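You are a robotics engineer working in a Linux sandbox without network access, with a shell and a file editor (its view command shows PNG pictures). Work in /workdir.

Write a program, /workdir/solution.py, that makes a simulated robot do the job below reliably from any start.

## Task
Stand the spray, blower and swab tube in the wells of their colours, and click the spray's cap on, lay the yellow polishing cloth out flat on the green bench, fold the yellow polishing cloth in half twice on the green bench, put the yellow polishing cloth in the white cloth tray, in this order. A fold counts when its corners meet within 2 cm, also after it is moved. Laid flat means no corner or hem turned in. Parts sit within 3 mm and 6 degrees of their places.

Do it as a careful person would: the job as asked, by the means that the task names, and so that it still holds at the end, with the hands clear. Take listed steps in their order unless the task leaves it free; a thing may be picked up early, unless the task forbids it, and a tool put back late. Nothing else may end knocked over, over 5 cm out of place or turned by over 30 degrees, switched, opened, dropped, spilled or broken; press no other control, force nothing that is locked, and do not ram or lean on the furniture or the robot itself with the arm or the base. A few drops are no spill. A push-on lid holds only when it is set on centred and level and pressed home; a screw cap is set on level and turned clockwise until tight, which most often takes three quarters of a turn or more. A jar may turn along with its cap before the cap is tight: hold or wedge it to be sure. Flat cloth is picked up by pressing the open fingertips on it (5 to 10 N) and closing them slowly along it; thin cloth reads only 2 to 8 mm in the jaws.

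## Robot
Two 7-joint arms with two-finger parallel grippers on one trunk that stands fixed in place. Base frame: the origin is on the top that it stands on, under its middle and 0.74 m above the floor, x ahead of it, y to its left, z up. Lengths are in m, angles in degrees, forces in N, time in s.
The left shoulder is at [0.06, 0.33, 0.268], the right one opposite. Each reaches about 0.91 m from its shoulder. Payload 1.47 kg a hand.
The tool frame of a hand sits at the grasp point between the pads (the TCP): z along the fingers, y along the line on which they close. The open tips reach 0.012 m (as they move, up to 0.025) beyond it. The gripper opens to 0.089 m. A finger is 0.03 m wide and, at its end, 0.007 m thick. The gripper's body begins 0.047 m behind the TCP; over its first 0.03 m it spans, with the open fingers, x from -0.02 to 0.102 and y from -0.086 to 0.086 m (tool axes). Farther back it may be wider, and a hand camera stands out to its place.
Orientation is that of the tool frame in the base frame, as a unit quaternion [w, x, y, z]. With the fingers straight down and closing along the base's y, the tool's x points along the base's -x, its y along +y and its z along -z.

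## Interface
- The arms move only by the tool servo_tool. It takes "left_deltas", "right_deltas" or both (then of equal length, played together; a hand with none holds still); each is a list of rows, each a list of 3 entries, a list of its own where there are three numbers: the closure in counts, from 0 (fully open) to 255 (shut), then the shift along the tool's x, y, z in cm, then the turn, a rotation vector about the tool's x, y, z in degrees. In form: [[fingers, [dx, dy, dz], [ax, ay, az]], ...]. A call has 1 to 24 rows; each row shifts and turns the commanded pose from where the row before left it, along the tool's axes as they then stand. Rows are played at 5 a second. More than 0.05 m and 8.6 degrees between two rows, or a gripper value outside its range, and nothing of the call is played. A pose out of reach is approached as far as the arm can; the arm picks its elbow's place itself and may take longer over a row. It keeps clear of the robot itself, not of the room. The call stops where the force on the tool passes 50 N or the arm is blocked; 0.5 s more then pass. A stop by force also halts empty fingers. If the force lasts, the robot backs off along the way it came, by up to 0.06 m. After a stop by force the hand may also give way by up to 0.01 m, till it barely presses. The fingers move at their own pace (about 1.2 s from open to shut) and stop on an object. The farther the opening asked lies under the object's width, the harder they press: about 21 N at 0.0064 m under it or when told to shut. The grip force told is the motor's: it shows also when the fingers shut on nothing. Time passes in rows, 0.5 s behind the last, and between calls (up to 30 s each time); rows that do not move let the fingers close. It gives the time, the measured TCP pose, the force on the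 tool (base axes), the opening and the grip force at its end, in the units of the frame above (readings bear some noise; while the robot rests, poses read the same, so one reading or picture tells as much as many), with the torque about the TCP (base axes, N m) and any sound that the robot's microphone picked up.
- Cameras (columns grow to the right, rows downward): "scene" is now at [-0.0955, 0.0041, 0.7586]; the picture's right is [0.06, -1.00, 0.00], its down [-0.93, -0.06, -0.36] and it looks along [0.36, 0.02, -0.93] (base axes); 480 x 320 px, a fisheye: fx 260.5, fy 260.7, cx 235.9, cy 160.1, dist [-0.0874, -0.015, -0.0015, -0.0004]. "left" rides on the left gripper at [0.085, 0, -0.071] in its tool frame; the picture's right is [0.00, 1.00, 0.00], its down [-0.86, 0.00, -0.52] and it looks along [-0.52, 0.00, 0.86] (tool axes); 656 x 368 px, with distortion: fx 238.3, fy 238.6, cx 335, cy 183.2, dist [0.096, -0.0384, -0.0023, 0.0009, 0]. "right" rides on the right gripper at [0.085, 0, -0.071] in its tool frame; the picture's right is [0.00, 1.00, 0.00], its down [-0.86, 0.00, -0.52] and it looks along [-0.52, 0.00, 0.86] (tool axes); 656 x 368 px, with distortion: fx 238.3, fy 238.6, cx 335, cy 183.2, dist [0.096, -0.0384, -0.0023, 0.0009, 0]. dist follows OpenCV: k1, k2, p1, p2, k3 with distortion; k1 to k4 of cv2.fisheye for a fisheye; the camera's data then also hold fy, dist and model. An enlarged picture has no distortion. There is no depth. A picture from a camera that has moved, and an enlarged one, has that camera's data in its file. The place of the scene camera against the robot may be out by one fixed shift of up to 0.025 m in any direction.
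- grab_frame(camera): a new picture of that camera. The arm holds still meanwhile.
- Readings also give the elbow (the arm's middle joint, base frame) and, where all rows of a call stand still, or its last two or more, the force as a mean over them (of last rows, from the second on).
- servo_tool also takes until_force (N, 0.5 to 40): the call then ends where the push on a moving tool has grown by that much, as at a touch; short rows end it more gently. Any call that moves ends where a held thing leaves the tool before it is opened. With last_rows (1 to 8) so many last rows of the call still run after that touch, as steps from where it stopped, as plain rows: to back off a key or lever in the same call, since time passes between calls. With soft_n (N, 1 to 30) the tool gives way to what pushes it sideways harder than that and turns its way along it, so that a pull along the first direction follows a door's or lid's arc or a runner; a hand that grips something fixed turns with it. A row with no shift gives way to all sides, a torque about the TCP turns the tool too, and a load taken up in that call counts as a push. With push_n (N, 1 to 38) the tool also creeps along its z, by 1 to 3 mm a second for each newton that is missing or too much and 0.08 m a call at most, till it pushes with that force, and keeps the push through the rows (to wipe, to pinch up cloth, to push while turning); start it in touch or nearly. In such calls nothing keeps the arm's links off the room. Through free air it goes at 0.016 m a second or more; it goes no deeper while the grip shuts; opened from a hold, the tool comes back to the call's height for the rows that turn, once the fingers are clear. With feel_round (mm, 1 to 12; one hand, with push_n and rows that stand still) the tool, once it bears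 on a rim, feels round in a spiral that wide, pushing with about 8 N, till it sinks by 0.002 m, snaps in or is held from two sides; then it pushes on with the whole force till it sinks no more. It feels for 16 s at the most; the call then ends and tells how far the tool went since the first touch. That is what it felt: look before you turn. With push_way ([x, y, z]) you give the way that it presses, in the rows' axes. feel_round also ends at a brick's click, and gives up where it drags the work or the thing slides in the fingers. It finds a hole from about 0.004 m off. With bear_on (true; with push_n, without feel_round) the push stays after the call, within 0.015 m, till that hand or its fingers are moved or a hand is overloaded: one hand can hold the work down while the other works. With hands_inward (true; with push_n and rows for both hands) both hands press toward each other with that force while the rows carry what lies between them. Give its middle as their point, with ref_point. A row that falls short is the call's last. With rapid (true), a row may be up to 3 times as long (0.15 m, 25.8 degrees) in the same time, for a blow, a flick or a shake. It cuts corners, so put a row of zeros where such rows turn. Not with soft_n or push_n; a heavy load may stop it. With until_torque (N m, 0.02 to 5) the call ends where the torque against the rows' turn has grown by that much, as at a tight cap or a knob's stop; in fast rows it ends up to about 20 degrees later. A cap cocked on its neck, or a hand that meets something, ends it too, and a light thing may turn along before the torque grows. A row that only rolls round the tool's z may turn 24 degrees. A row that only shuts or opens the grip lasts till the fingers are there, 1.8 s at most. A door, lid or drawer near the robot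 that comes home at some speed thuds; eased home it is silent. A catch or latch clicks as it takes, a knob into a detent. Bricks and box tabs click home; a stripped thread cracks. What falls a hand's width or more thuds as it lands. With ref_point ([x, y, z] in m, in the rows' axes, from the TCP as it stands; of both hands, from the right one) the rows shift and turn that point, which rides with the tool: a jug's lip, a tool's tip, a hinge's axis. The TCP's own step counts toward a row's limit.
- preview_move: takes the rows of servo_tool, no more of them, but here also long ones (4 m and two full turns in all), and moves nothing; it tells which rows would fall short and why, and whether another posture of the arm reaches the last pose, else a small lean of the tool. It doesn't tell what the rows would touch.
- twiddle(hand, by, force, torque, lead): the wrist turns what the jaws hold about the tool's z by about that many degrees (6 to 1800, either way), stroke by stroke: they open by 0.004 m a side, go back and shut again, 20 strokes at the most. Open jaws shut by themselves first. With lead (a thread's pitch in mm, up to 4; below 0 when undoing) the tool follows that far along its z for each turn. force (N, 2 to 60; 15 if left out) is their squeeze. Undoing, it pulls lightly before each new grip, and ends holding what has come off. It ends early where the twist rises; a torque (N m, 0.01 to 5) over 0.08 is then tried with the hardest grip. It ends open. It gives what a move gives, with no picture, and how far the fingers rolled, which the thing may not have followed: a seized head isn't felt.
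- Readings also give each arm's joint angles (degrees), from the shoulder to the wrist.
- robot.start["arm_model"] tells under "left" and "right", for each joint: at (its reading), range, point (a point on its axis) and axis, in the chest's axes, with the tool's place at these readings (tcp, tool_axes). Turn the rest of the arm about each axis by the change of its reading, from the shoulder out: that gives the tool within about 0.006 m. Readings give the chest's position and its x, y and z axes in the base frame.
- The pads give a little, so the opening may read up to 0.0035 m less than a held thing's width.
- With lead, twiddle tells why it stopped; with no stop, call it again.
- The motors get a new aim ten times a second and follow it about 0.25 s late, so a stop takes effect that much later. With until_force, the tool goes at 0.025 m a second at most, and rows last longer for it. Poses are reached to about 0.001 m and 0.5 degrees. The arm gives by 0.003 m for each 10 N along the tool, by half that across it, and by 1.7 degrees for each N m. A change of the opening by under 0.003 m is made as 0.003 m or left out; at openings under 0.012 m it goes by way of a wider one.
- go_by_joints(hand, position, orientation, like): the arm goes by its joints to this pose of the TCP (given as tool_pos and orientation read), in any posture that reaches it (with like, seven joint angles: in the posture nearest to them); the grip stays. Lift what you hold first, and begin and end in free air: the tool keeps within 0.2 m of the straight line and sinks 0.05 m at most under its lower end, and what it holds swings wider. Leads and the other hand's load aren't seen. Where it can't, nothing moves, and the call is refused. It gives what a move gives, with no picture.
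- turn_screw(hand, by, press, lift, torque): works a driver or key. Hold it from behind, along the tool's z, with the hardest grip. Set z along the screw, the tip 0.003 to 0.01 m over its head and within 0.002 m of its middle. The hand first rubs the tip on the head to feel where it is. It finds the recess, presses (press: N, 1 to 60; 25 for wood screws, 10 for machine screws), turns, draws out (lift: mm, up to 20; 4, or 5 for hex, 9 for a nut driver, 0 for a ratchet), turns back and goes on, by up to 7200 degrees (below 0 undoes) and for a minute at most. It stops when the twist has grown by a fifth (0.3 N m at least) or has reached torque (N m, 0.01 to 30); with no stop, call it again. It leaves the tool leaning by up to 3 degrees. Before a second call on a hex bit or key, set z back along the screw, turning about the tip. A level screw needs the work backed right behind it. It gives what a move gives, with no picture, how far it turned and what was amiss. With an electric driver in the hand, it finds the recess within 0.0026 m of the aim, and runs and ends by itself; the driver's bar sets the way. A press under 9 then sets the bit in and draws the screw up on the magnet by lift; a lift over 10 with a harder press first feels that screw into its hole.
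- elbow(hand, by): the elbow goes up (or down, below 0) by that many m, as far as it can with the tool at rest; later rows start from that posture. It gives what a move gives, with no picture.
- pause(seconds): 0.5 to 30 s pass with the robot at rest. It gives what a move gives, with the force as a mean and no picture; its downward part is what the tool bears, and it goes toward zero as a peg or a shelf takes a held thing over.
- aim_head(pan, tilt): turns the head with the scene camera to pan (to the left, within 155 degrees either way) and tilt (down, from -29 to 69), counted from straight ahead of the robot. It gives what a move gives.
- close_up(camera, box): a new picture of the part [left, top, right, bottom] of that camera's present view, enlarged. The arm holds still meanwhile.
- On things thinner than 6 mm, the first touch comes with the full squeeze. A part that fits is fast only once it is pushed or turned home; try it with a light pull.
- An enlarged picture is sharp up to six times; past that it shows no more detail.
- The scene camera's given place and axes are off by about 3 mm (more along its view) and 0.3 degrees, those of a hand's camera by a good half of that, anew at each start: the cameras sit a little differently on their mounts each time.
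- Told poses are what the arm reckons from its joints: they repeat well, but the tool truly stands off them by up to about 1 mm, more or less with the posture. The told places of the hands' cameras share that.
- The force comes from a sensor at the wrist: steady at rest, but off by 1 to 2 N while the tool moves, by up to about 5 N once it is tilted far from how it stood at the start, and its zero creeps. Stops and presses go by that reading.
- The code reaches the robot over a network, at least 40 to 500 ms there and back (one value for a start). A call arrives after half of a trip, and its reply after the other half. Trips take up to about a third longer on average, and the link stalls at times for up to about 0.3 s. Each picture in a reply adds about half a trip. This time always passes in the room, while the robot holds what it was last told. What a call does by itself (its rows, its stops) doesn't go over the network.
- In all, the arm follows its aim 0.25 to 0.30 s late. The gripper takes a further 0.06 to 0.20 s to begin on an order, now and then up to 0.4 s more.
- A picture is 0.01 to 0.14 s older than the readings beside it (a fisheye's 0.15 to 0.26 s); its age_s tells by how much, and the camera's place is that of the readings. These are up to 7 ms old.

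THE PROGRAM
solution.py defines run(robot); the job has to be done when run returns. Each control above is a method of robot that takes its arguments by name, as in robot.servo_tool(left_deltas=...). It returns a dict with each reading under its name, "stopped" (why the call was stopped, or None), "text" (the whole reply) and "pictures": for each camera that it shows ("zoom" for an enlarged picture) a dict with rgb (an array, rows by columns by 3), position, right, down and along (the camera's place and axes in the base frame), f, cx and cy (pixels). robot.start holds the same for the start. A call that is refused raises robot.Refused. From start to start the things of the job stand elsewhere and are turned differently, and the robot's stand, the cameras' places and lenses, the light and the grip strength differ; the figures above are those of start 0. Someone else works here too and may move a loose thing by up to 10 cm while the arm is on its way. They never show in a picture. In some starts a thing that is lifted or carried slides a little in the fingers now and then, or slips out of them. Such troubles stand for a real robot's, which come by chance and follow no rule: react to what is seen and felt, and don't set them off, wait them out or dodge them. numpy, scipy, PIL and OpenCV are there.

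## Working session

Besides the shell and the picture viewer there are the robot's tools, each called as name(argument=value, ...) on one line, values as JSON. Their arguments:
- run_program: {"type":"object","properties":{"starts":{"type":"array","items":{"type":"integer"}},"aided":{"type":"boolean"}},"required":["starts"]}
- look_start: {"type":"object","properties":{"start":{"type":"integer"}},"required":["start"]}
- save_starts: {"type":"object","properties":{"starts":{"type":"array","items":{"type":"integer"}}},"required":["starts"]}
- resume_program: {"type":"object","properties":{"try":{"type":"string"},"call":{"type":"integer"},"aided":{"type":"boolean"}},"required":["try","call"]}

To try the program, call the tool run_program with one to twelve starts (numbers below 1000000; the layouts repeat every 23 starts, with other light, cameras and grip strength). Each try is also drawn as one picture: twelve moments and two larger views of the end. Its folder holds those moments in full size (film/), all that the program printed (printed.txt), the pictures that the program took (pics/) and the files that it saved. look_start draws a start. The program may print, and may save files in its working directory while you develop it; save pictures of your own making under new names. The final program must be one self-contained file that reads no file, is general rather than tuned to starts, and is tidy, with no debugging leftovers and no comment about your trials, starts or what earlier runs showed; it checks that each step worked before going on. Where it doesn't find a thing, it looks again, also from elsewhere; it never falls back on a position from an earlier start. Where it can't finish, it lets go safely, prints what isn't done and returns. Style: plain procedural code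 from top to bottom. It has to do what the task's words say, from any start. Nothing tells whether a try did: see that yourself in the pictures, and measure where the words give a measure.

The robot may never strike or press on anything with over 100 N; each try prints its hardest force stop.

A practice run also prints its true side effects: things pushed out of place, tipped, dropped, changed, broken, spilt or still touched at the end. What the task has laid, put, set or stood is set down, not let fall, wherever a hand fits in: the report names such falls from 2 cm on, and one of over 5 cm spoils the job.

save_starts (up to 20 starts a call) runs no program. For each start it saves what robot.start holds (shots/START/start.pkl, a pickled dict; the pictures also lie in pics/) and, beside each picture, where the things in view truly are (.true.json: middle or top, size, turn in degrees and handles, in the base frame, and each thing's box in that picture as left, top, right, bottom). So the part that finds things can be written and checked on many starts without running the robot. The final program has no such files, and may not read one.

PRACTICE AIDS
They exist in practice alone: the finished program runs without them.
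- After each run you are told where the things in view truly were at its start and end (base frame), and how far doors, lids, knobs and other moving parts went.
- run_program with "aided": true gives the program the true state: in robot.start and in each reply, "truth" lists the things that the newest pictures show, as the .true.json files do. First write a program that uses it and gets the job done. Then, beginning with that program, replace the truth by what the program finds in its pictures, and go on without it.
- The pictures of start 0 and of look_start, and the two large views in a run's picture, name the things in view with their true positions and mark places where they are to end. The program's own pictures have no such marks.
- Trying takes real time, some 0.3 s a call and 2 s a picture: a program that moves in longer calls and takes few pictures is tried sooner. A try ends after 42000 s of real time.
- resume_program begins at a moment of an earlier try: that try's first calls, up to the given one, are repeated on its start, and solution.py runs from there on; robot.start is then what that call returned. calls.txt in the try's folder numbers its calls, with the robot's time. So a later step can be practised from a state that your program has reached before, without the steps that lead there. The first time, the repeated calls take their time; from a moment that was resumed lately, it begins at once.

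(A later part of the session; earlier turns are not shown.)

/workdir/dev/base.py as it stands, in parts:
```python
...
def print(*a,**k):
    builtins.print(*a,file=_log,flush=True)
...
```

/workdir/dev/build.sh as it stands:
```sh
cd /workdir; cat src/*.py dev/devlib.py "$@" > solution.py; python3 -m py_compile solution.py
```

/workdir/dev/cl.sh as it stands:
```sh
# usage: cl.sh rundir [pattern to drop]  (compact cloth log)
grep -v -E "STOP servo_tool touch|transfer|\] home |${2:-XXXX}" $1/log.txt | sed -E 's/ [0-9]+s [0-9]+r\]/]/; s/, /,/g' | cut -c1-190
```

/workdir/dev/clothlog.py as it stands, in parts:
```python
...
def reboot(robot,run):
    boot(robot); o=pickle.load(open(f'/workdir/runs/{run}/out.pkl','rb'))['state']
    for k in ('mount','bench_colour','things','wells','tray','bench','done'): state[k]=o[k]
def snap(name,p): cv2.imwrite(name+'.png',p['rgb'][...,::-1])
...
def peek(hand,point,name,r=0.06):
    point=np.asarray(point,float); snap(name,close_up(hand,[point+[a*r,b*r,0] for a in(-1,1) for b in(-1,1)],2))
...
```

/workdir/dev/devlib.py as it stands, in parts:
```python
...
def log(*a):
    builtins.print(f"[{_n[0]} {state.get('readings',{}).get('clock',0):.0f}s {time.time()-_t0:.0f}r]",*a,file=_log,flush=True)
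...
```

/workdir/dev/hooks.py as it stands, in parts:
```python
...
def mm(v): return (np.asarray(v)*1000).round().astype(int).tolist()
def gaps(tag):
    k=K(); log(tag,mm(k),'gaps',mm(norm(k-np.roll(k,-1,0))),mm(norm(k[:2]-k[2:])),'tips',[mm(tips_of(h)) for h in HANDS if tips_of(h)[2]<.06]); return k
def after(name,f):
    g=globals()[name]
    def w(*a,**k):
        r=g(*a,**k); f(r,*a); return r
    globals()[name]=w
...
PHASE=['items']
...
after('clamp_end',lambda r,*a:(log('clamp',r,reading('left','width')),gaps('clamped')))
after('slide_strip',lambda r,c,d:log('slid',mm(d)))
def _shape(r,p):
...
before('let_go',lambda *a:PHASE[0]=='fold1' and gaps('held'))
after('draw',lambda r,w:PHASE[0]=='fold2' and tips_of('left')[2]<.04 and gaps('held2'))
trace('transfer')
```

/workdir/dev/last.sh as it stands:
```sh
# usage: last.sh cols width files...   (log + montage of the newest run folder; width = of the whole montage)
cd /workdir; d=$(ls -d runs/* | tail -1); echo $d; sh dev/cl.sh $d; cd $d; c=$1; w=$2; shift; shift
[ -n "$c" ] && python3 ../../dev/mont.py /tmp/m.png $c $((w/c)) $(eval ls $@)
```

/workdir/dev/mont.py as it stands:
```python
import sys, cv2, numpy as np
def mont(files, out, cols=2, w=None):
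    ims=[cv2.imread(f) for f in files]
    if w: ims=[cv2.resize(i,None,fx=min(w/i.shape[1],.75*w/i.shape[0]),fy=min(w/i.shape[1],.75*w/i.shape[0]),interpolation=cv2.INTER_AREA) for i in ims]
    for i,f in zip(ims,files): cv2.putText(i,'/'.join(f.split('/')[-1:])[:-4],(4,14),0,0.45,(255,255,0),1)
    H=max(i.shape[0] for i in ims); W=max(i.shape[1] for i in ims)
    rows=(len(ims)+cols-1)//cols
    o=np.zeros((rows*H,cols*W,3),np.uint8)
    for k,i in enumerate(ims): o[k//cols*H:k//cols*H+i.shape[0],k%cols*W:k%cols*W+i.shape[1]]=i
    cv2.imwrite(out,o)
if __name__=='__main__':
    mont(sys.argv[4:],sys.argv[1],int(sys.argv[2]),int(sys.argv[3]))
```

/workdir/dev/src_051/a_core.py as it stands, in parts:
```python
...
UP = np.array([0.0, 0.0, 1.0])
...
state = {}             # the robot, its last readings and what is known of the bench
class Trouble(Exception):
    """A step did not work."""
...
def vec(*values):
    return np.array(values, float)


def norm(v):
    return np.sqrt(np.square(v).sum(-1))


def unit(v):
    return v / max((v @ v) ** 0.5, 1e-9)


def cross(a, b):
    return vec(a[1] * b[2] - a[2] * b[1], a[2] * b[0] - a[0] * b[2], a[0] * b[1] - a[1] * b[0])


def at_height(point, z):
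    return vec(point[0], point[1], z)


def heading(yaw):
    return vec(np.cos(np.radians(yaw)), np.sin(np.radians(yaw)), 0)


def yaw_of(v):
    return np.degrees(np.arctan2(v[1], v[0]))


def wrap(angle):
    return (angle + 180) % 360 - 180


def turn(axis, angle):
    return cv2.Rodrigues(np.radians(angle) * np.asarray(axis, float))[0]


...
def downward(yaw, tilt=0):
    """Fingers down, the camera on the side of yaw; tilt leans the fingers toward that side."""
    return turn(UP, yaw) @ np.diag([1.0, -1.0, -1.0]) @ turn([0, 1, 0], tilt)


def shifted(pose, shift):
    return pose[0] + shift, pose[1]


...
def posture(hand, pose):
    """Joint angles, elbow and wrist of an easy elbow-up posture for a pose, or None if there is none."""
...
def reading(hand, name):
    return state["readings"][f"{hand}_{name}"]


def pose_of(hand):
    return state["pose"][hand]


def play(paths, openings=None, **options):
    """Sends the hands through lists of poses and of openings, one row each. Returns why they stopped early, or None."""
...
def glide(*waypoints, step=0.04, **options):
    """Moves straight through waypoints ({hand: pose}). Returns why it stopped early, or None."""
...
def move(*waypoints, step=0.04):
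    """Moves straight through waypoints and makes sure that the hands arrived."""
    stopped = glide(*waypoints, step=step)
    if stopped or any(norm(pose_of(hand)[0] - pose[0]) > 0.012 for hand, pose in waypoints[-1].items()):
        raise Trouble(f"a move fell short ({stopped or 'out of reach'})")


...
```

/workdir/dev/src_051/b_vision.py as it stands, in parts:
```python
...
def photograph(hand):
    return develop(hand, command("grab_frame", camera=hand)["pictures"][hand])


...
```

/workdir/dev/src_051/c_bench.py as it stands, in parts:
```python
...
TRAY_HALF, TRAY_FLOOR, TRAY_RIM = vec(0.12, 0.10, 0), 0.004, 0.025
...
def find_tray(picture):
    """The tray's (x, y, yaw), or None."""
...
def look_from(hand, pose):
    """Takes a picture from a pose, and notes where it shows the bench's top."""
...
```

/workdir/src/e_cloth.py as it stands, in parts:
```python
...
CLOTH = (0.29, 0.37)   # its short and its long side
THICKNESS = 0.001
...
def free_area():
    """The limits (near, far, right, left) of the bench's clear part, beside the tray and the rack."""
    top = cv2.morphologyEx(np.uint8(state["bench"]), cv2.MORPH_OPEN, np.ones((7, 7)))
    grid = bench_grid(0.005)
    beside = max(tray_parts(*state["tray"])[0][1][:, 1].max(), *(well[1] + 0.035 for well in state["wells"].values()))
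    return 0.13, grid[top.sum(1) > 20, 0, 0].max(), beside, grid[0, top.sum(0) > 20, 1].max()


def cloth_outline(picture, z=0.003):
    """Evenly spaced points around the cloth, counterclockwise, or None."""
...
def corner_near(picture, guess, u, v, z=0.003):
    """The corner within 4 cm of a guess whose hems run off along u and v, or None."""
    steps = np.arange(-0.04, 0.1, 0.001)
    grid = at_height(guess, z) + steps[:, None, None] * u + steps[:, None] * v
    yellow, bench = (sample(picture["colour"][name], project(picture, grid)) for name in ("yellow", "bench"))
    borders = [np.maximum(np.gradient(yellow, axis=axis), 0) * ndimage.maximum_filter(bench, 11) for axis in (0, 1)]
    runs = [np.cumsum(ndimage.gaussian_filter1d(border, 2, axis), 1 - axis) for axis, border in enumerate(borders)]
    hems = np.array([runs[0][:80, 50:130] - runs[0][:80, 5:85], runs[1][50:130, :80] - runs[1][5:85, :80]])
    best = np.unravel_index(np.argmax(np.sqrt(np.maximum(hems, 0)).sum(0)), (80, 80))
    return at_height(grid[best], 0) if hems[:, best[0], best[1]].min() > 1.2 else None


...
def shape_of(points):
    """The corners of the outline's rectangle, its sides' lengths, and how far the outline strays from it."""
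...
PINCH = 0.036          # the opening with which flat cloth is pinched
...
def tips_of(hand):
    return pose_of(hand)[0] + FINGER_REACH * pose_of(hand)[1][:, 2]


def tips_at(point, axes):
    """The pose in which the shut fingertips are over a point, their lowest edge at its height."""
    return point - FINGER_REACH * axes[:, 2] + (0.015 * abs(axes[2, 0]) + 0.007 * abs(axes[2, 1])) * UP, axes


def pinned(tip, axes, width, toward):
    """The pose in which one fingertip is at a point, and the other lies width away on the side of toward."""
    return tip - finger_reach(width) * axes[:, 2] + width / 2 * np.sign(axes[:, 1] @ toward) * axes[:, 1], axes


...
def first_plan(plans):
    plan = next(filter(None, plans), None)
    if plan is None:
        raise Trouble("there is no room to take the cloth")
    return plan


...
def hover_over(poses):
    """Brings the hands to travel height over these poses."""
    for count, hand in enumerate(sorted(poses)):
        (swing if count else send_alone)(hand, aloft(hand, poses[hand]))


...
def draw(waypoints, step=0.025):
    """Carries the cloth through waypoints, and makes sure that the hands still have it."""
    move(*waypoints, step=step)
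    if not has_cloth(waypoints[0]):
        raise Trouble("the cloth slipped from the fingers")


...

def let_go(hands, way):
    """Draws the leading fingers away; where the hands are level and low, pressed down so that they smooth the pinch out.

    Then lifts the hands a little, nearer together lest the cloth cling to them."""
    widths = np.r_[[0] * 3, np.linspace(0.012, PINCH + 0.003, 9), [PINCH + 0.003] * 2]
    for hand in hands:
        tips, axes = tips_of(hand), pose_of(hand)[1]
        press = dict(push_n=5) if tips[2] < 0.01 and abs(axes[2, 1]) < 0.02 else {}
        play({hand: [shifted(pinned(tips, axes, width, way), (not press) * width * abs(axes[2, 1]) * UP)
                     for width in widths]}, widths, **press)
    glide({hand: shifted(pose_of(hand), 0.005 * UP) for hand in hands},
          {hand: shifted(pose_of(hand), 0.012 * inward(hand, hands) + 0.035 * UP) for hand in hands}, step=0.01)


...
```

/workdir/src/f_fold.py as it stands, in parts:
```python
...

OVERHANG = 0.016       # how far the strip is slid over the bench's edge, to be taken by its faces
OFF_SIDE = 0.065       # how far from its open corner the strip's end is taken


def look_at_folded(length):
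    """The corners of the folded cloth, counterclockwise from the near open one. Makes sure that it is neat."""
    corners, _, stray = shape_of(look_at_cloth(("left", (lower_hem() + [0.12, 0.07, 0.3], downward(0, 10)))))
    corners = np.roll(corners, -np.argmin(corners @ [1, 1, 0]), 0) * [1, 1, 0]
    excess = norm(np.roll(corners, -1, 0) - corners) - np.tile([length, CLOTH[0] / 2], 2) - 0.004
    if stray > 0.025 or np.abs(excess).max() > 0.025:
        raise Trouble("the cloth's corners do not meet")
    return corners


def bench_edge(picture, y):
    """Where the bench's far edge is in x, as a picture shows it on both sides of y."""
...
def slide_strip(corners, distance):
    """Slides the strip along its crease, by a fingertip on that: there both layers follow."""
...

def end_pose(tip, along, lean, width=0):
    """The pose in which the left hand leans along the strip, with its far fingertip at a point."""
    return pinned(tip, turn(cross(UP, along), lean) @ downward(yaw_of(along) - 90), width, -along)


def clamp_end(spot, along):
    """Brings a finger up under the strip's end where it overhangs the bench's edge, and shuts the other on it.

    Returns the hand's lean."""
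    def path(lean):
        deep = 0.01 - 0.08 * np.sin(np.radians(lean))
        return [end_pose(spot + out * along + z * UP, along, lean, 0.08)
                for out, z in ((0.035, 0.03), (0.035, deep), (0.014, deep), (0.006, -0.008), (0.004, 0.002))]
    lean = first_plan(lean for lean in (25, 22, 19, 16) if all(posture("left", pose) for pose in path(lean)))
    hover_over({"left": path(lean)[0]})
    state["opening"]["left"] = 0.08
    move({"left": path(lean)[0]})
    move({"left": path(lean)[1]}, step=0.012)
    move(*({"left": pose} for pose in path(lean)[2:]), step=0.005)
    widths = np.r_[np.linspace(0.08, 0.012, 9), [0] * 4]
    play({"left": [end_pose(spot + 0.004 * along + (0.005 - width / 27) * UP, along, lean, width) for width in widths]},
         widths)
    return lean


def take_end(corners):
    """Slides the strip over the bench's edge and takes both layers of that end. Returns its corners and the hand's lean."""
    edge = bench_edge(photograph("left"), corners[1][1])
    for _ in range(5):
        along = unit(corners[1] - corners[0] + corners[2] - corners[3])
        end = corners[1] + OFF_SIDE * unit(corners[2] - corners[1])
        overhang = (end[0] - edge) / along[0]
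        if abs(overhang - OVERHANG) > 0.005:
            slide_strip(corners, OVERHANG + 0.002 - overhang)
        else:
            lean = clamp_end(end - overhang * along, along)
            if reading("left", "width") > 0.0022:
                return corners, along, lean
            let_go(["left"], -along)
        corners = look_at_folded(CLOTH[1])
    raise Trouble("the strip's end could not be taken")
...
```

View /tmp/m.png

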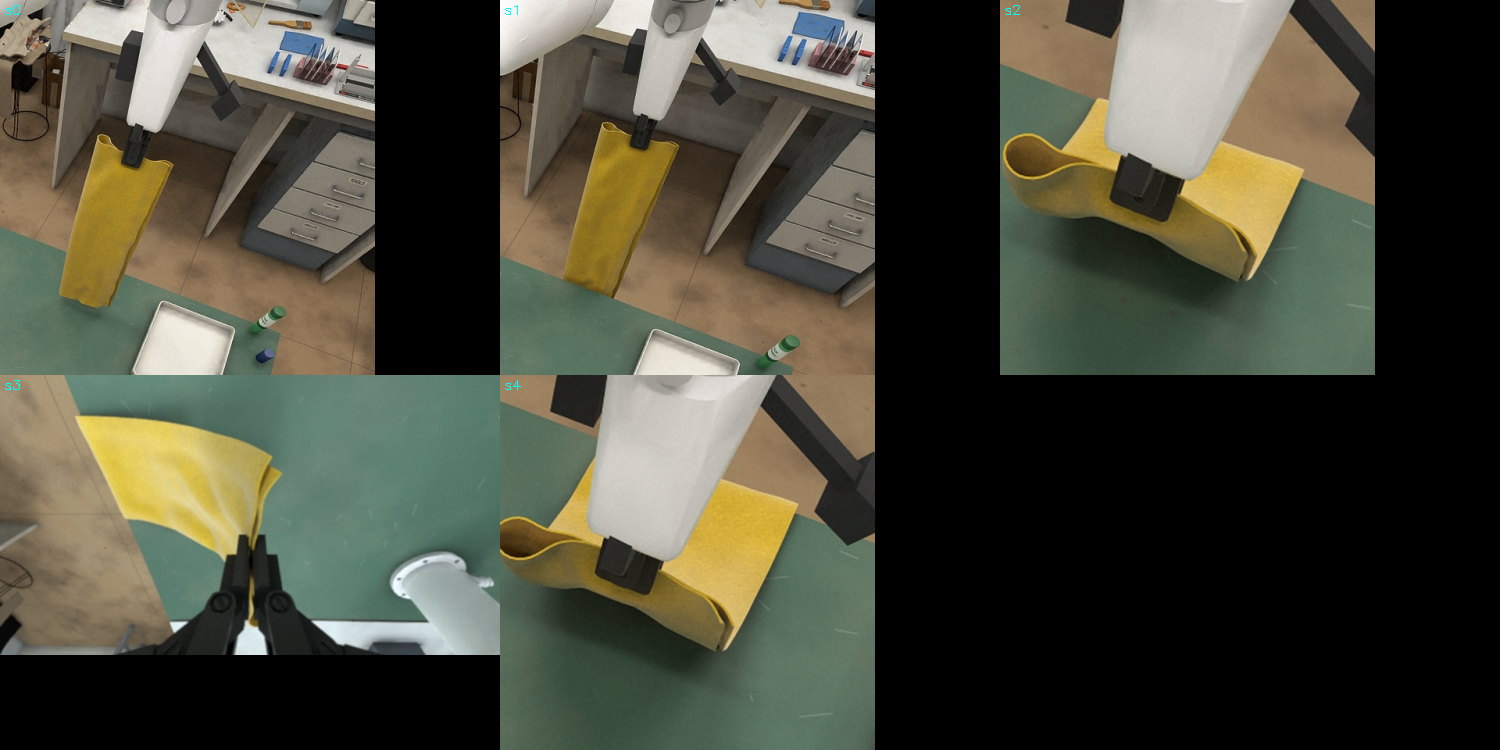

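```bash
cd /workdir; cp -r src dev/src_060; python3 - <<'EOF'
s=open('src/f_fold.py').read()
i=s.index('def end_pose(')
s=s[:i]+'''def end_pose(tip, along, lean, width=0):
    """The pose in which the left hand leans out along the strip, with its far fingertip at a point."""
    return pinned(tip, turn(cross(UP, along), lean) @ downward(yaw_of(along) - 90), width, -along)


def end_route(origin, along, stations):
    """Waypoints for a held end through stations (ahead of origin, height, lean), leaning less where reach is short."""
    return [{"left": first_plan(pose for pose in (end_pose(origin + ahead * along + z * UP, along, less)
                                                  for less in range(lean, -60, -3))
                                if all(posture("left", shifted(pose, more * along)) for more in (0, 0.01)))}
            for ahead, z, lean in stations]


def far_end(corners):
    """The spot of the folded cloth's far end that is to be taken, its way along, and how far it overhangs the edge."""
    along = unit(corners[1] - corners[0] + corners[2] - corners[3])
    end = corners[1] + OFF_SIDE * unit(corners[2] - corners[1])
    return end, along, (end[0] - state["edge"]) / along[0]


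def clamp_end(corners, layers):
    """Brings a finger up under the overhanging far end, and shuts the other on it. Returns whether it has all layers."""
    end, along, overhang = far_end(corners)
    spot = end - overhang * along

    def path(lean):
        deep = 0.01 - 0.08 * np.sin(np.radians(lean))
        return [end_pose(spot + out * along + z * UP, along, lean, 0.08)
                for out, z in ((0.04, 0.03), (0.04, deep), (0.014, deep), (0.006, -0.008), (0.004, 0.002))]
    lean = first_plan(lean for lean in (25, 22, 19, 16) if all(posture("left", pose) for pose in path(lean)))
    hover_over({"left": path(lean)[0]})
    state["opening"]["left"] = 0.08
    move({"left": path(lean)[0]})
    move({"left": path(lean)[1]}, step=0.012)
    move(*({"left": pose} for pose in path(lean)[2:]), step=0.005)
    widths = np.r_[np.linspace(0.08, 0.012, 9), [0] * 4]
    play({"left": [end_pose(spot + 0.004 * along + (0.005 - width / 27) * UP, along, lean, width) for width in widths]},
         widths)
    if reading("left", "width") > (layers + 0.2) * THICKNESS:
        return True
    let_go(["left"], along)
    return False


def take_end(corners):
    """Slides the strip over the bench's edge and takes both layers of that end. Returns the strip's corners."""
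    state["edge"] = bench_edge(photograph("left"), corners[1][1])
    for _ in range(5):
        short = OVERHANG - far_end(corners)[2]
        if abs(short) > 0.005:
            slide_strip(corners, short + 0.002)
        elif clamp_end(corners, 2):
            return corners
        corners = look_at_folded(CLOTH[1])
    raise Trouble("the strip's end could not be taken")


def fold_crosswise(corners):
    """Hangs the strip by its far end, draws the other end up over the bench's edge, and lays the held end on that.

    So all four corners come to overhang the edge, where the packet can be taken by them."""
    end, along, _ = far_end(take_end(corners))
    in_jaws, origin = (end - tips_of("left")) @ along, vec(state["edge"], end[1], 0)
    hang, lag, along = CLOTH[1] - in_jaws, END_LAG - in_jaws, heading(0)
    for _ in range(3):
        draw(end_route(origin, along, (
            (-0.03, 0.08, 10), (-0.15, 0.28, 0), (-0.15, hang + 0.03, 0), (0.04, hang + 0.025, 0), (0.04, hang - 0.05, 0),
            (-0.03, hang - 0.065, 0), (-0.15, 0.2, -15), (0.05 - lag, 0.17, -20), (-lag, 0.17, -20),
            (0.012 - lag, 0.11, -15), (-0.17, 0.085, 0), (-0.09, 0.075, 12), (-0.04, 0.055, 20))))
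        corner = corner_near(photograph("left"), origin + [OVERHANG, -OFF_SIDE, 0], -along, cross(UP, along), 0)
        excess = 0 if corner is None else corner[0] - origin[0] - OVERHANG - 0.002
        if corner is not None and abs(excess) < 0.006:
            draw(end_route(corner + [-in_jaws, OFF_SIDE, 0], along, ((-0.02, 0.025, 25), (0, 0.008, 25))), step=0.015)
            return let_go(["left"], along)
        lag += excess
    raise Trouble("the strip's lower half did not lie well")


# ---------------------------------------------------------------- stowing the cloth

def look_at_tray():
    """Finds the tray anew. Returns the outline of the cloth, where that is in view."""
    x, y, _ = state["tray"]
    picture = look_from("right", (vec(x + 0.07, y, 0.26), downward(0, 5)))
    tray = find_tray(picture)
    state["tray"] = state["tray"] if tray is None else tray
    return cloth_outline(picture, TRAY_FLOOR + 0.004)


def stow_cloth(corners):
    """Takes the packet by the end where its corners are, so that they stay together, and lays it in the tray."""
    look_at_tray()
    if not clamp_end(corners, 4):
        raise Trouble("the packet could not be taken")
    end, along, _ = far_end(corners)
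    start = at_height(tips_of("left"), 0)
    hang = ((start - corners) @ along).max()
    x, y, yaw = state["tray"]
    way = heading(wrap(2 * yaw) / 2)
    goal = vec(x, y, TRAY_FLOOR) + (hang - CLOTH[1] / 4) * way + (start - corners.mean(0)) @ cross(UP, along) * cross(UP, way)
    draw(end_route(start, along, ((-0.01, 0.04, 15), (-0.06, 0.14, 0), (-0.12, hang + 0.05, 0)))
         + end_route(goal, way, ((-hang, hang + 0.05, 0), (-hang, hang + 0.005, 0), (0.05 - hang, hang - 0.03, 0),
                                 (-0.045, 0.08, 10), (-0.01, 0.035, 20), (0, 0.007, 25))), step=0.02)
    let_go(["left"], way, 0.022)


def check_stowed():
    """Makes sure that the packet lies in the tray, and is still neat."""
    points = look_at_tray()
    x, y, yaw = state["tray"]
    if points is None or np.any(np.abs((points - [x, y, 0]) @ turn(UP, yaw))[:, :2] > TRAY_HALF[:2]):
        raise Trouble("the cloth does not lie in the tray")
    _, sides, stray = shape_of(points)
    if stray > 0.025 or np.abs(np.sort(sides) - np.repeat(CLOTH, 2) / 2 - 0.004).max() > 0.025:
        raise Trouble("the cloth's corners do not meet")
'''
s=s.replace('''OFF_SIDE = 0.065       # how far from its open corner the strip's end is taken
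''','''OFF_SIDE = 0.065       # how far from its open corner the strip's end is taken
END_LAG = 0.273        # how far back from the edge the held end is drawn for the other end to overhang that much
''')
open('src/f_fold.py','w').write(s)
s=open('src/e_cloth.py').read()
s=s.replace('''    borders = [np.maximum(np.gradient(yellow''','''    bench = np.maximum(bench, grid[..., 0] > free_area()[1])
    borders = [np.maximum(np.gradient(yellow''')
s=s.replace('def let_go(hands, way):','def let_go(hands, way, opening=PINCH + 0.003):').replace('np.linspace(0.012, PINCH + 0.003, 9), [PINCH + 0.003] * 2]','np.linspace(0.012, opening, 9), [opening] * 2]')
open('src/e_cloth.py','w').write(s)
s=open('dev/hooks.py').read()
s=s.replace("after('draw',lambda r,w:PHASE[0]=='fold2' and tips_of('left')[2]<.04 and gaps('held2'))","after('draw',lambda r,w:PHASE[0] in('fold2','stow') and gaps('drawn'))")
open('dev/hooks.py','w').write(s)
EOF
cat > dev/e30.py <<'EOF'
def run(robot):
    reboot(robot,'028_start1')
    after('corner_near',lambda r,p,*a:snap('s0',p))
    try:
        fold_crosswise(look_at_folded(CLOTH[1])); c=look_at_folded(CLOTH[1]/2); peek('left',c.mean(0),'s1',.1); stow_cloth(c); check_stowed()
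    except Trouble as t: log('TROUBLE',t); print(t)
    peek('right',vec(*state['tray'][:2],0),'s2',.11)
EOF
sh dev/build.sh dev/clothlog.py dev/hooks.py dev/e30.py
```

```text
(no output)
```

resume_program(try="052_start1", call=109, aided=true)

```text
start 1: the program ran to its end; ended at 297 s after 35 calls; force stops 0; side effects: polishing cloth is still touched; picture: runs/062_start1/film.png
truly, at the start (base frame, m): cleaner spray middle [0.275, -0.362, 0.055], turned 29.0 degrees; dust blower middle [0.118, -0.224, 0.063], turned -90.0 degrees; swab tube middle [0.587, -0.326, 0.045], turned -157.0 degrees; spray cap middle [0.51, -0.358, 0.015], turned -42.0 degrees; yellow polishing cloth middle [0.262, 0.199, 0.02], its own corners [[0.325, 0.157, 0.001], [0.372, 0.218, 0.014], [0.195, 0.275, 0.001], [0.24, 0.071, 0.003]], 23% lying open; green bench top [0.21, 0.05, 0.0], turned 90.0 degrees; white cloth tray top [0.43, -0.17, 0.004], turned 90.0 degrees; white cloth tray middle [0.43, -0.17, 0.013], turned 90.0 degrees
truly, at the end (base frame, m): cleaner spray middle [0.275, -0.362, 0.055], turned 29.0 degrees; dust blower middle [0.118, -0.224, 0.063], turned -90.0 degrees; swab tube middle [0.587, -0.326, 0.045], turned -157.0 degrees; spray cap middle [0.51, -0.358, 0.015], turned -42.0 degrees; yellow polishing cloth middle [0.545, 0.117, 0.004], its own corners [[0.58, 0.055, 0.063], [0.594, 0.059, 0.047], [0.621, 0.047, -0.061], [0.611, 0.047, -0.061]], 23% lying open; green bench top [0.21, 0.05, 0.0], turned 90.0 degrees; white cloth tray top [0.43, -0.17, 0.004], turned 90.0 degrees; white cloth tray middle [0.43, -0.17, 0.013], turned 90.0 degrees
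the strip's lower half did not lie well
```

```bash
cd /workdir; sh dev/last.sh 3 1650 's?.png'
```

```text
runs/062_start1
[3] shape [144,371,146,382] 5 open 0.51 [[215,196],[223,52],[594,51],[597,197]]
[3] == fold2
[9] slid 33
[13] shape [374,146,381,143] 5 open 0.51 [[246,67],[620,48],[628,194],[248,210]]
[18] clamp True 0.0029
[19] clamped [[616,54,20],[622,49,9],[247,65,7],[253,69,9]] gaps [13,375,7,363] [369,370] tips [[613,113,5]]
[23] drawn [[579,54,63],[593,57,47],[624,44,-27],[621,46,-28]] gaps [21,81,4,101] [101,81] tips [[570,112,55]]
[24] corner [-11,-6] truth-found [[9,2,-27],[6,4,-28]]
[28] drawn [[580,55,63],[594,58,47],[621,46,-44],[613,46,-45]] gaps [21,96,8,113] [115,95] tips [[570,112,55]]
[29] corner [-12,-4] truth-found []
[33] drawn [[580,55,63],[594,59,47],[621,47,-61],[611,47,-61]] gaps [22,112,10,128] [131,110] tips [[570,112,55]]
[34] corner [-12,-3] truth-found []
[34] TROUBLE the strip's lower half did not lie well
```

View /tmp/m.png

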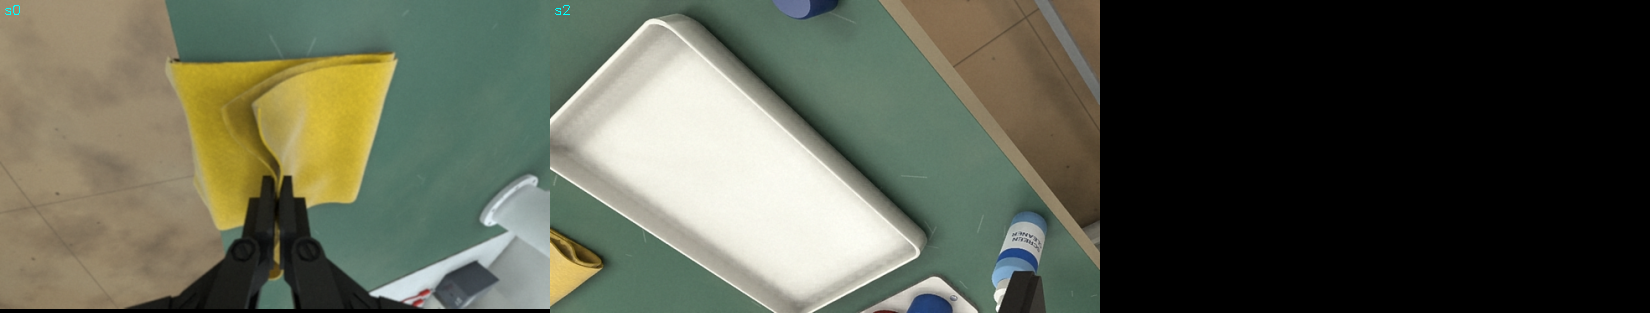

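```bash
cd /workdir; python3 - <<'EOF'
s=open('src/f_fold.py').read()
i=s.index("    hang, lag, along = CLOTH[1] - in_jaws"); j=s.index("# ---------------------------------------------------------------- stowing")
s=s[:i]+'''    hang, along = CLOTH[1] - in_jaws, heading(0)
    lag = hang - OVERHANG - 0.012
    draw(end_route(origin, along, (
        (-0.03, 0.08, 10), (-0.15, 0.28, 0), (-0.15, hang + 0.03, 0), (0.04, hang + 0.025, 0), (0.04, hang - 0.04, 0),
        (-0.03, hang - 0.055, 0), (-0.15, 0.22, -10), (0.06 - lag, 0.09, -15), (0.02 - lag, 0.05, -15), (-lag, 0.05, -15))))
    draw(end_route(origin, along, ((0.04 - lag, 0.075, -10), (-0.2, 0.088, 0), (-0.09, 0.075, 12), (-0.04, 0.055, 20))))
    corner = corner_near(photograph("left"), origin + [OVERHANG, -OFF_SIDE, 0], -along, cross(UP, along), 0)
    if corner is None or corner[0] < origin[0]:
        raise Trouble("the strip's lower half did not lie well")
    goal = vec(origin[0] + OVERHANG - in_jaws, corner[1] + OFF_SIDE, 0)
    draw(end_route(goal, along, ((-0.02, 0.025, 25), (0, 0.008, 25))), step=0.015)
    let_go(["left"], along)


'''+s[j:]
s=s.replace('''END_LAG = 0.273        # how far back from the edge the held end is drawn for the other end to overhang that much
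''','').replace('OVERHANG = 0.016 ','OVERHANG = 0.018 ').replace('slide_strip(corners, short + 0.002)','slide_strip(corners, short + 0.001)')
open('src/f_fold.py','w').write(s)
EOF
sh dev/build.sh dev/clothlog.py dev/hooks.py dev/e30.py
```

```text
(no output)
```

resume_program(try="052_start1", call=109, aided=true)

```text
start 1: the program ran to its end; ended at 335 s after 60 calls; force stops 0; side effects: none; picture: runs/063_start1/film.png
truly, at the start (base frame, m): cleaner spray middle [0.275, -0.362, 0.055], turned 29.0 degrees; dust blower middle [0.118, -0.224, 0.063], turned -90.0 degrees; swab tube middle [0.587, -0.326, 0.045], turned -157.0 degrees; spray cap middle [0.51, -0.358, 0.015], turned -42.0 degrees; yellow polishing cloth middle [0.262, 0.199, 0.02], its own corners [[0.325, 0.157, 0.001], [0.372, 0.218, 0.014], [0.195, 0.275, 0.001], [0.24, 0.071, 0.003]], 23% lying open; green bench top [0.21, 0.05, 0.0], turned 90.0 degrees; white cloth tray top [0.43, -0.17, 0.004], turned 90.0 degrees; white cloth tray middle [0.43, -0.17, 0.013], turned 90.0 degrees
truly, at the end (base frame, m): cleaner spray middle [0.275, -0.362, 0.055], turned 29.0 degrees; dust blower middle [0.118, -0.224, 0.063], turned -90.0 degrees; swab tube middle [0.587, -0.326, 0.045], turned -157.0 degrees; spray cap middle [0.51, -0.358, 0.015], turned -42.0 degrees; yellow polishing cloth middle [0.45, -0.172, 0.009], its own corners [[0.539, -0.239, 0.02], [0.538, -0.245, 0.014], [0.538, -0.243, 0.005], [0.536, -0.239, 0.005]], 26% lying open; green bench top [0.21, 0.05, 0.0], turned 90.0 degrees; white cloth tray top [0.43, -0.17, 0.004], turned 90.0 degrees; white cloth tray middle [0.43, -0.17, 0.013], turned 90.0 degrees; red test lead middle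 [0.258, 0.66, 0.003]; red plug middle [0.131, 0.634, 0.006], turned 90.0 degrees; red plug middle [0.131, 0.686, 0.006], turned 90.0 degrees; yellow test lead middle [0.258, 0.776, 0.003]; yellow plug middle [0.134, 0.75, 0.006], turned 90.0 degrees; yellow plug middle [0.134, 0.802, 0.006], turned 90.0 degrees
```

```bash
cd /workdir; sh dev/last.sh 3 1650 's?.png'
```

```text
runs/063_start1
[3] shape [144,371,146,382] 5 open 0.51 [[215,196],[223,52],[594,51],[597,197]]
[3] == fold2
[9] slid 34
[13] shape [374,146,381,143] 5 open 0.51 [[248,67],[621,48],[630,194],[249,210]]
[18] clamp True 0.0029
[19] clamped [[618,54,21],[625,50,10],[249,65,7],[256,69,9]] gaps [14,376,8,363] [369,369] tips [[613,113,5]]
[23] drawn [[267,56,57],[273,51,54],[626,52,3],[623,54,1]] gaps [8,357,4,360] [363,354] tips [[282,114,49]]
[25] drawn [[578,53,65],[591,55,51],[626,52,3],[623,54,1]] gaps [19,59,4,78] [78,59] tips [[571,111,57]]
[26] corner [-2,3] truth-found [[0,2,3],[-3,4,1]]
[28] drawn [[624,59,24],[629,54,12],[630,51,-3],[626,52,-4]] gaps [14,15,4,29] [29,16] tips [[617,116,9]]
[31] FOLD2 [[632,58,13],[629,51,5],[629,51,-5],[626,52,-5]] gaps [11,10,3,20] [20,10] tips [[635,115,50]]
[35] shape [192,145,191,150] 5 open 0.25 [[442,50],[633,50],[633,196],[442,199]]
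[36] == stow
[46] clamp True 0.0067
[47] clamped [[633,57,33],[637,53,23],[639,53,16],[636,59,13]] gaps [11,7,7,20] [18,12] tips [[614,116,8]]
[51] drawn [[516,-240,43],[526,-243,34],[529,-244,26],[528,-237,22]] gaps [14,9,8,24] [22,14] tips [[509,-181,12]]
[54] END [[539,-239,20],[538,-245,14],[538,-243,5],[536,-239,5]] gaps [9,9,4,15] [16,11] tips [[519,-179,44]]
[59] shape [189,144,183,146] 4 open 0.26 [[349,-239],[538,-247],[540,-104],[357,-93]]
```

View /tmp/m.png

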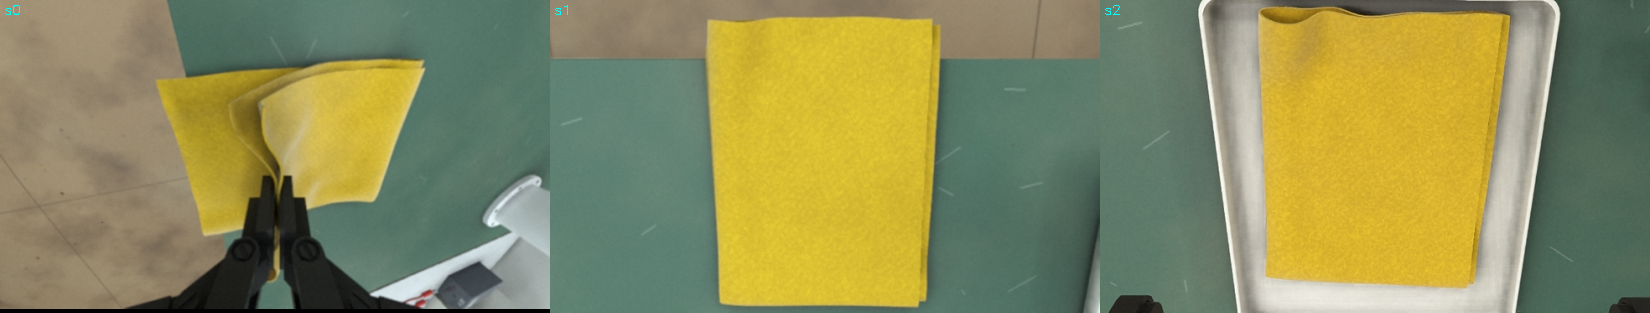

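```bash
cd /workdir
cat > dev/e34.py <<'EOF'
def slide(spot,d,force,yaw=-90):
    pose=tips_at(at_height(spot,.006),downward(yaw)); hover_over({'left':pose}); state['opening']['left']=0
    move({"left": shifted(pose, 0.03 * UP)}); glide({"left": pose}, step=0.007)
    play({"left": [shifted(pose, share * d * heading(0)) for share in np.r_[0, 0,0,0, np.linspace(0, 1, 11)]]}, push_n=force)
    glide({"left": shifted(pose_of("left"), 0.04 * UP)}, step=0.02); gaps(f'slid {d} {force}')
def run(robot):
    reboot(robot,'028_start1')
    c=look_at_folded(CLOTH[1]/2); gaps('start')
    slide((c[0]+c[3])/2+[.004,0,0],-.07,3)
    for k,f in enumerate((1.5,4,12)):
        c=look_at_folded(CLOTH[1]/2); peek('left',c.mean(0),f's{k}',.11)
        slide(c[2]+[-.03,-.02,0],.02,f)
    c=look_at_folded(CLOTH[1]/2); peek('left',c.mean(0),f's3',.11)
EOF
sh dev/build.sh dev/clothlog.py dev/hooks.py dev/e34.py
```

```text
(no output)
```

resume_program(try="063_start1", call=140, aided=true)

```text
start 1: the program crashed; ended at 336 s after 37 calls; force stops 0; side effects: none; picture: runs/064_start1/film.png
truly, at the start (base frame, m): cleaner spray middle [0.275, -0.362, 0.055], turned 29.0 degrees; dust blower middle [0.118, -0.224, 0.063], turned -90.0 degrees; swab tube middle [0.587, -0.326, 0.045], turned -157.0 degrees; spray cap middle [0.51, -0.358, 0.015], turned -42.0 degrees; yellow polishing cloth middle [0.262, 0.199, 0.02], its own corners [[0.325, 0.157, 0.001], [0.372, 0.218, 0.014], [0.195, 0.275, 0.001], [0.24, 0.071, 0.003]], 23% lying open; green bench top [0.21, 0.05, 0.0], turned 90.0 degrees; white cloth tray top [0.43, -0.17, 0.004], turned 90.0 degrees; white cloth tray middle [0.43, -0.17, 0.013], turned 90.0 degrees
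truly, at the end (base frame, m): cleaner spray middle [0.275, -0.362, 0.055], turned 29.0 degrees; dust blower middle [0.118, -0.224, 0.063], turned -90.0 degrees; swab tube middle [0.587, -0.326, 0.045], turned -157.0 degrees; spray cap middle [0.51, -0.358, 0.015], turned -42.0 degrees; yellow polishing cloth middle [0.57, 0.125, -0.005], its own corners [[0.637, 0.047, -0.029], [0.629, 0.049, -0.041], [0.616, 0.049, -0.046], [0.612, 0.053, -0.045]], 22% lying open; green bench top [0.21, 0.05, 0.0], turned 90.0 degrees; white cloth tray top [0.43, -0.17, 0.004], turned 90.0 degrees; white cloth tray middle [0.43, -0.17, 0.013], turned 90.0 degrees
Traceback (most recent call last):
  File "solution.py", line 1818, in run
    c=look_at_folded(CLOTH[1]/2); peek('left',c.mean(0),f's{k}',.11)
  File "solution.py", line 1451, in look_at_folded
    raise Trouble("the cloth's corners do not meet")
<run_path>.Trouble: the cloth's corners do not meet
```

```bash
cd /workdir; sh dev/last.sh 4 1600 's?.png'
```

```text
runs/064_start1
[4] shape [150,192,145,191] 5 open 0.25 [[442,199],[442,50],[634,50],[633,195]]
[5] start [[632,58,13],[629,51,5],[629,51,-5],[626,52,-5]] gaps [11,10,3,20] [20,10] tips []
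[11] slid -0.07 3 [[624,54,15],[629,51,3],[629,51,-5],[626,52,-5]] gaps [13,8,3,20] [21,9] tips [[375,125,39]]
[15] shape [188,146,187,149] 5 open 0.26 [[443,49],[631,50],[632,195],[445,199]]
[22] slid 0.02 1.5 [[639,50,1],[632,50,-19],[623,50,-28],[620,53,-28]] gaps [21,13,4,35] [33,15] tips [[622,175,42]]
[26] shape [183,145,173,150] 9 open 0.25 [[455,56],[639,48],[636,193],[463,206]]
[33] slid 0.02 4 [[637,47,-29],[629,49,-41],[616,49,-46],[612,53,-45]] gaps [15,14,6,30] [27,18] tips [[625,173,37]]
[37] shape [150,148,138,149] 5 open 0.22 [[472,62],[622,48],[625,196],[488,210]]
```

```bash
cd /workdir
python3 - <<'EOF'
s=open('src/f_fold.py').read()
i=s.index("def take_end("); j=s.index("# ---------------------------------------------------------------- stowing")
s=s[:i]+'''def take_end(corners, layers):
    """Slides the folded cloth over the bench's edge and takes all layers of that end. Returns the cloth's corners."""
    state["edge"] = bench_edge(photograph("left"), corners[1][1])
    for _ in range(5):
        short = OVERHANG - far_end(corners)[2]
        if abs(short) > 0.005:
            slide_strip(corners, short + 0.001)
        elif clamp_end(corners, layers):
            return corners
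        corners = look_at_folded(layers)
    raise Trouble("the folded cloth's end could not be taken")


def fold_crosswise(corners):
    """Hangs the strip by its far end, draws the other end up over the bench's edge, and lays the held end on that.

    So all four corners come to lie by the edge, where the packet can be taken by them."""
    end, along, _ = far_end(take_end(corners, 2))
    in_jaws, origin = (end - tips_of("left")) @ along, vec(state["edge"], end[1], 0)
    hang, along = CLOTH[1] - in_jaws, heading(0)
    lag = hang - 0.005
    draw(end_route(origin, along, (
        (-0.03, 0.08, 10), (-0.15, 0.28, 0), (-0.15, hang + 0.03, 0), (0.04, hang + 0.025, 0), (0.04, hang - 0.04, 0),
        (-0.03, hang - 0.055, 0), (-0.15, 0.22, -10), (0.07 - lag, 0.09, -15), (0.02 - lag, 0.05, -15), (-lag, 0.05, -15),
        (0.04 - lag, 0.075, -10), (-0.22, 0.088, 0), (-0.12, 0.075, 12), (-0.07, 0.055, 20))))
    corner = corner_near(photograph("left"), origin + [-0.007, -OFF_SIDE, 0], -along, cross(UP, along))
    if corner is None or norm(corner - origin - [-0.007, -OFF_SIDE, 0]) > 0.025:
        raise Trouble("the strip's lower half did not lie well")
    draw(end_route(corner + [-in_jaws, OFF_SIDE, 0], along, ((-0.02, 0.025, 25), (0, 0.008, 25))), step=0.015)
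    let_go(["left"], along)


'''+s[j:]
s=s.replace('def look_at_folded(length):','def look_at_folded(layers):').replace('np.tile([length, CLOTH[0] / 2], 2)','np.tile([2 * CLOTH[1] / layers, CLOTH[0] / 2], 2)')
s=s.replace('''    look_at_tray()
    if not clamp_end(corners, 4):
        raise Trouble("the packet could not be taken")
    end, along, _ = far_end(corners)
''','''    corners = take_end(corners, 4)
    end, along, _ = far_end(corners)
''')
s=s.replace('''    goal = vec(x, y, TRAY_FLOOR) + (hang - CLOTH[1] / 4) * way + (start - corners.mean(0)) @ cross(UP, along) * cross(UP, way)
''','''    goal = vec(x, y, TRAY_FLOOR) + turn(UP, yaw_of(way) - yaw_of(along)) @ (start - corners.mean(0) - 0.01 * along)
''')
open('src/f_fold.py','w').write(s)
s=open('src/z_main.py').read()
s=s.replace('''    fold_crosswise(look_at_folded(CLOTH[1]))
    stow_cloth(look_at_folded(CLOTH[1] / 2))
''','''    fold_crosswise(look_at_folded(2))
    look_at_tray()
    stow_cloth(look_at_folded(4))
''')
open('src/z_main.py','w').write(s)
s=open('dev/hooks.py').read()
s=s.replace("after('slide_strip',lambda r,c,d:log('slid',mm(d)))","after('slide_strip',lambda r,c,d:gaps(f'slid {mm(d)}'))")
open('dev/hooks.py','w').write(s)
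EOF
cat > dev/e30.py <<'EOF'
def run(robot):
    reboot(robot,'028_start1')
    after('corner_near',lambda r,p,*a:snap('s0',p))
    try:
        fold_crosswise(look_at_folded(2)); look_at_tray(); c=look_at_folded(4); peek('left',c.mean(0),'s1',.1); stow_cloth(c); check_stowed()
    except Trouble as t: log('TROUBLE',t); print(t)
    peek('right',vec(*state['tray'][:2],0),'s2',.11)
EOF
sh dev/build.sh dev/clothlog.py dev/hooks.py dev/e30.py
```

```text
(no output)
```

resume_program(try="052_start1", call=109, aided=true)

```text
start 1: the program ran to its end; ended at 372 s after 81 calls; force stops 0; side effects: none; picture: runs/065_start1/film.png
truly, at the start (base frame, m): cleaner spray middle [0.275, -0.362, 0.055], turned 29.0 degrees; dust blower middle [0.118, -0.224, 0.063], turned -90.0 degrees; swab tube middle [0.587, -0.326, 0.045], turned -157.0 degrees; spray cap middle [0.51, -0.358, 0.015], turned -42.0 degrees; yellow polishing cloth middle [0.262, 0.199, 0.02], its own corners [[0.325, 0.157, 0.001], [0.372, 0.218, 0.014], [0.195, 0.275, 0.001], [0.24, 0.071, 0.003]], 23% lying open; green bench top [0.21, 0.05, 0.0], turned 90.0 degrees; white cloth tray top [0.43, -0.17, 0.004], turned 90.0 degrees; white cloth tray middle [0.43, -0.17, 0.013], turned 90.0 degrees
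truly, at the end (base frame, m): cleaner spray middle [0.275, -0.362, 0.055], turned 29.0 degrees; dust blower middle [0.118, -0.224, 0.063], turned -90.0 degrees; swab tube middle [0.587, -0.326, 0.045], turned -157.0 degrees; spray cap middle [0.51, -0.358, 0.015], turned -42.0 degrees; yellow polishing cloth middle [0.438, -0.173, 0.008], its own corners [[0.527, -0.24, 0.021], [0.527, -0.245, 0.015], [0.527, -0.241, 0.007], [0.523, -0.242, 0.005]], 26% lying open; green bench top [0.21, 0.05, 0.0], turned 90.0 degrees; white cloth tray top [0.43, -0.17, 0.004], turned 90.0 degrees; white cloth tray middle [0.43, -0.17, 0.013], turned 90.0 degrees; red test lead middle [0.258, 0.66, 0.003]; red plug middle [0.131, 0.634, 0.006], turned 90.0 degrees; red plug middle [0.131, 0.686, 0.006], turned 90.0 degrees; yellow test lead middle [0.258, 0.776, 0.003]; yellow plug middle [0.134, 0.75, 0.006], turned 90.0 degrees; yellow plug middle [0.134, 0.802, 0.006], turned 90.0 degrees
```

```bash
cd /workdir; sh dev/last.sh 3 1650 's?.png'
```

```text
runs/065_start1
[3] shape [144,371,146,382] 5 open 0.51 [[215,196],[223,52],[594,51],[597,197]]
[3] == fold2
[10] slid 34 [[619,56,11],[619,48,6],[244,65,7],[251,69,9]] gaps [9,375,8,368] [375,369] tips [[571,184,40]]
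[14] shape [374,146,380,143] 4 open 0.51 [[247,67],[620,48],[629,194],[248,210]]
[19] clamp True 0.0029
[20] clamped [[616,54,19],[623,49,9],[247,65,7],[254,69,9]] gaps [13,376,8,362] [369,370] tips [[614,114,5]]
[24] drawn [[548,53,62],[562,57,45],[603,50,3],[602,51,2]] gaps [22,59,2,81] [81,59] tips [[541,112,55]]
[25] corner [0,0] truth-found [[0,2,3],[-1,3,2]]
[27] drawn [[598,55,23],[604,49,10],[604,49,3],[602,50,1]] gaps [16,7,3,23] [22,9] tips [[593,113,8]]
[30] FOLD2 [[605,54,16],[604,48,9],[604,49,2],[602,50,1]] gaps [9,7,2,16] [15,8] tips [[611,113,51]]
[40] shape [191,149,192,149] 5 open 0.25 [[416,48],[607,45],[609,195],[416,197]]
[41] == stow
[48] slid 22 [[616,51,16],[613,44,9],[613,45,2],[612,46,1]] gaps [10,7,2,16] [16,8] tips [[583,183,42]]
[52] shape [192,149,191,149] 5 open 0.26 [[426,60],[617,43],[630,191],[441,209]]
[58] slid 6 [[618,49,16],[615,43,9],[615,44,2],[613,45,1]] gaps [10,7,2,16] [15,8] tips [[591,183,41]]
[62] shape [192,149,191,150] 6 open 0.26 [[429,63],[619,41],[636,189],[447,212]]
[67] clamp True 0.0056
[68] clamped [[617,48,29],[624,44,19],[625,45,14],[624,46,8]] gaps [13,5,6,22] [17,11] tips [[615,107,8]]
[72] drawn [[508,-239,38],[519,-242,32],[520,-241,24],[520,-241,14]] gaps [13,8,10,27] [19,18] tips [[506,-181,15]]
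[75] END [[527,-240,21],[527,-245,15],[527,-241,7],[523,-242,5]] gaps [8,9,5,17] [14,11] tips [[515,-181,45]]
[80] shape [191,145,187,148] 5 open 0.26 [[336,-243],[527,-247],[529,-102],[342,-96]]
```

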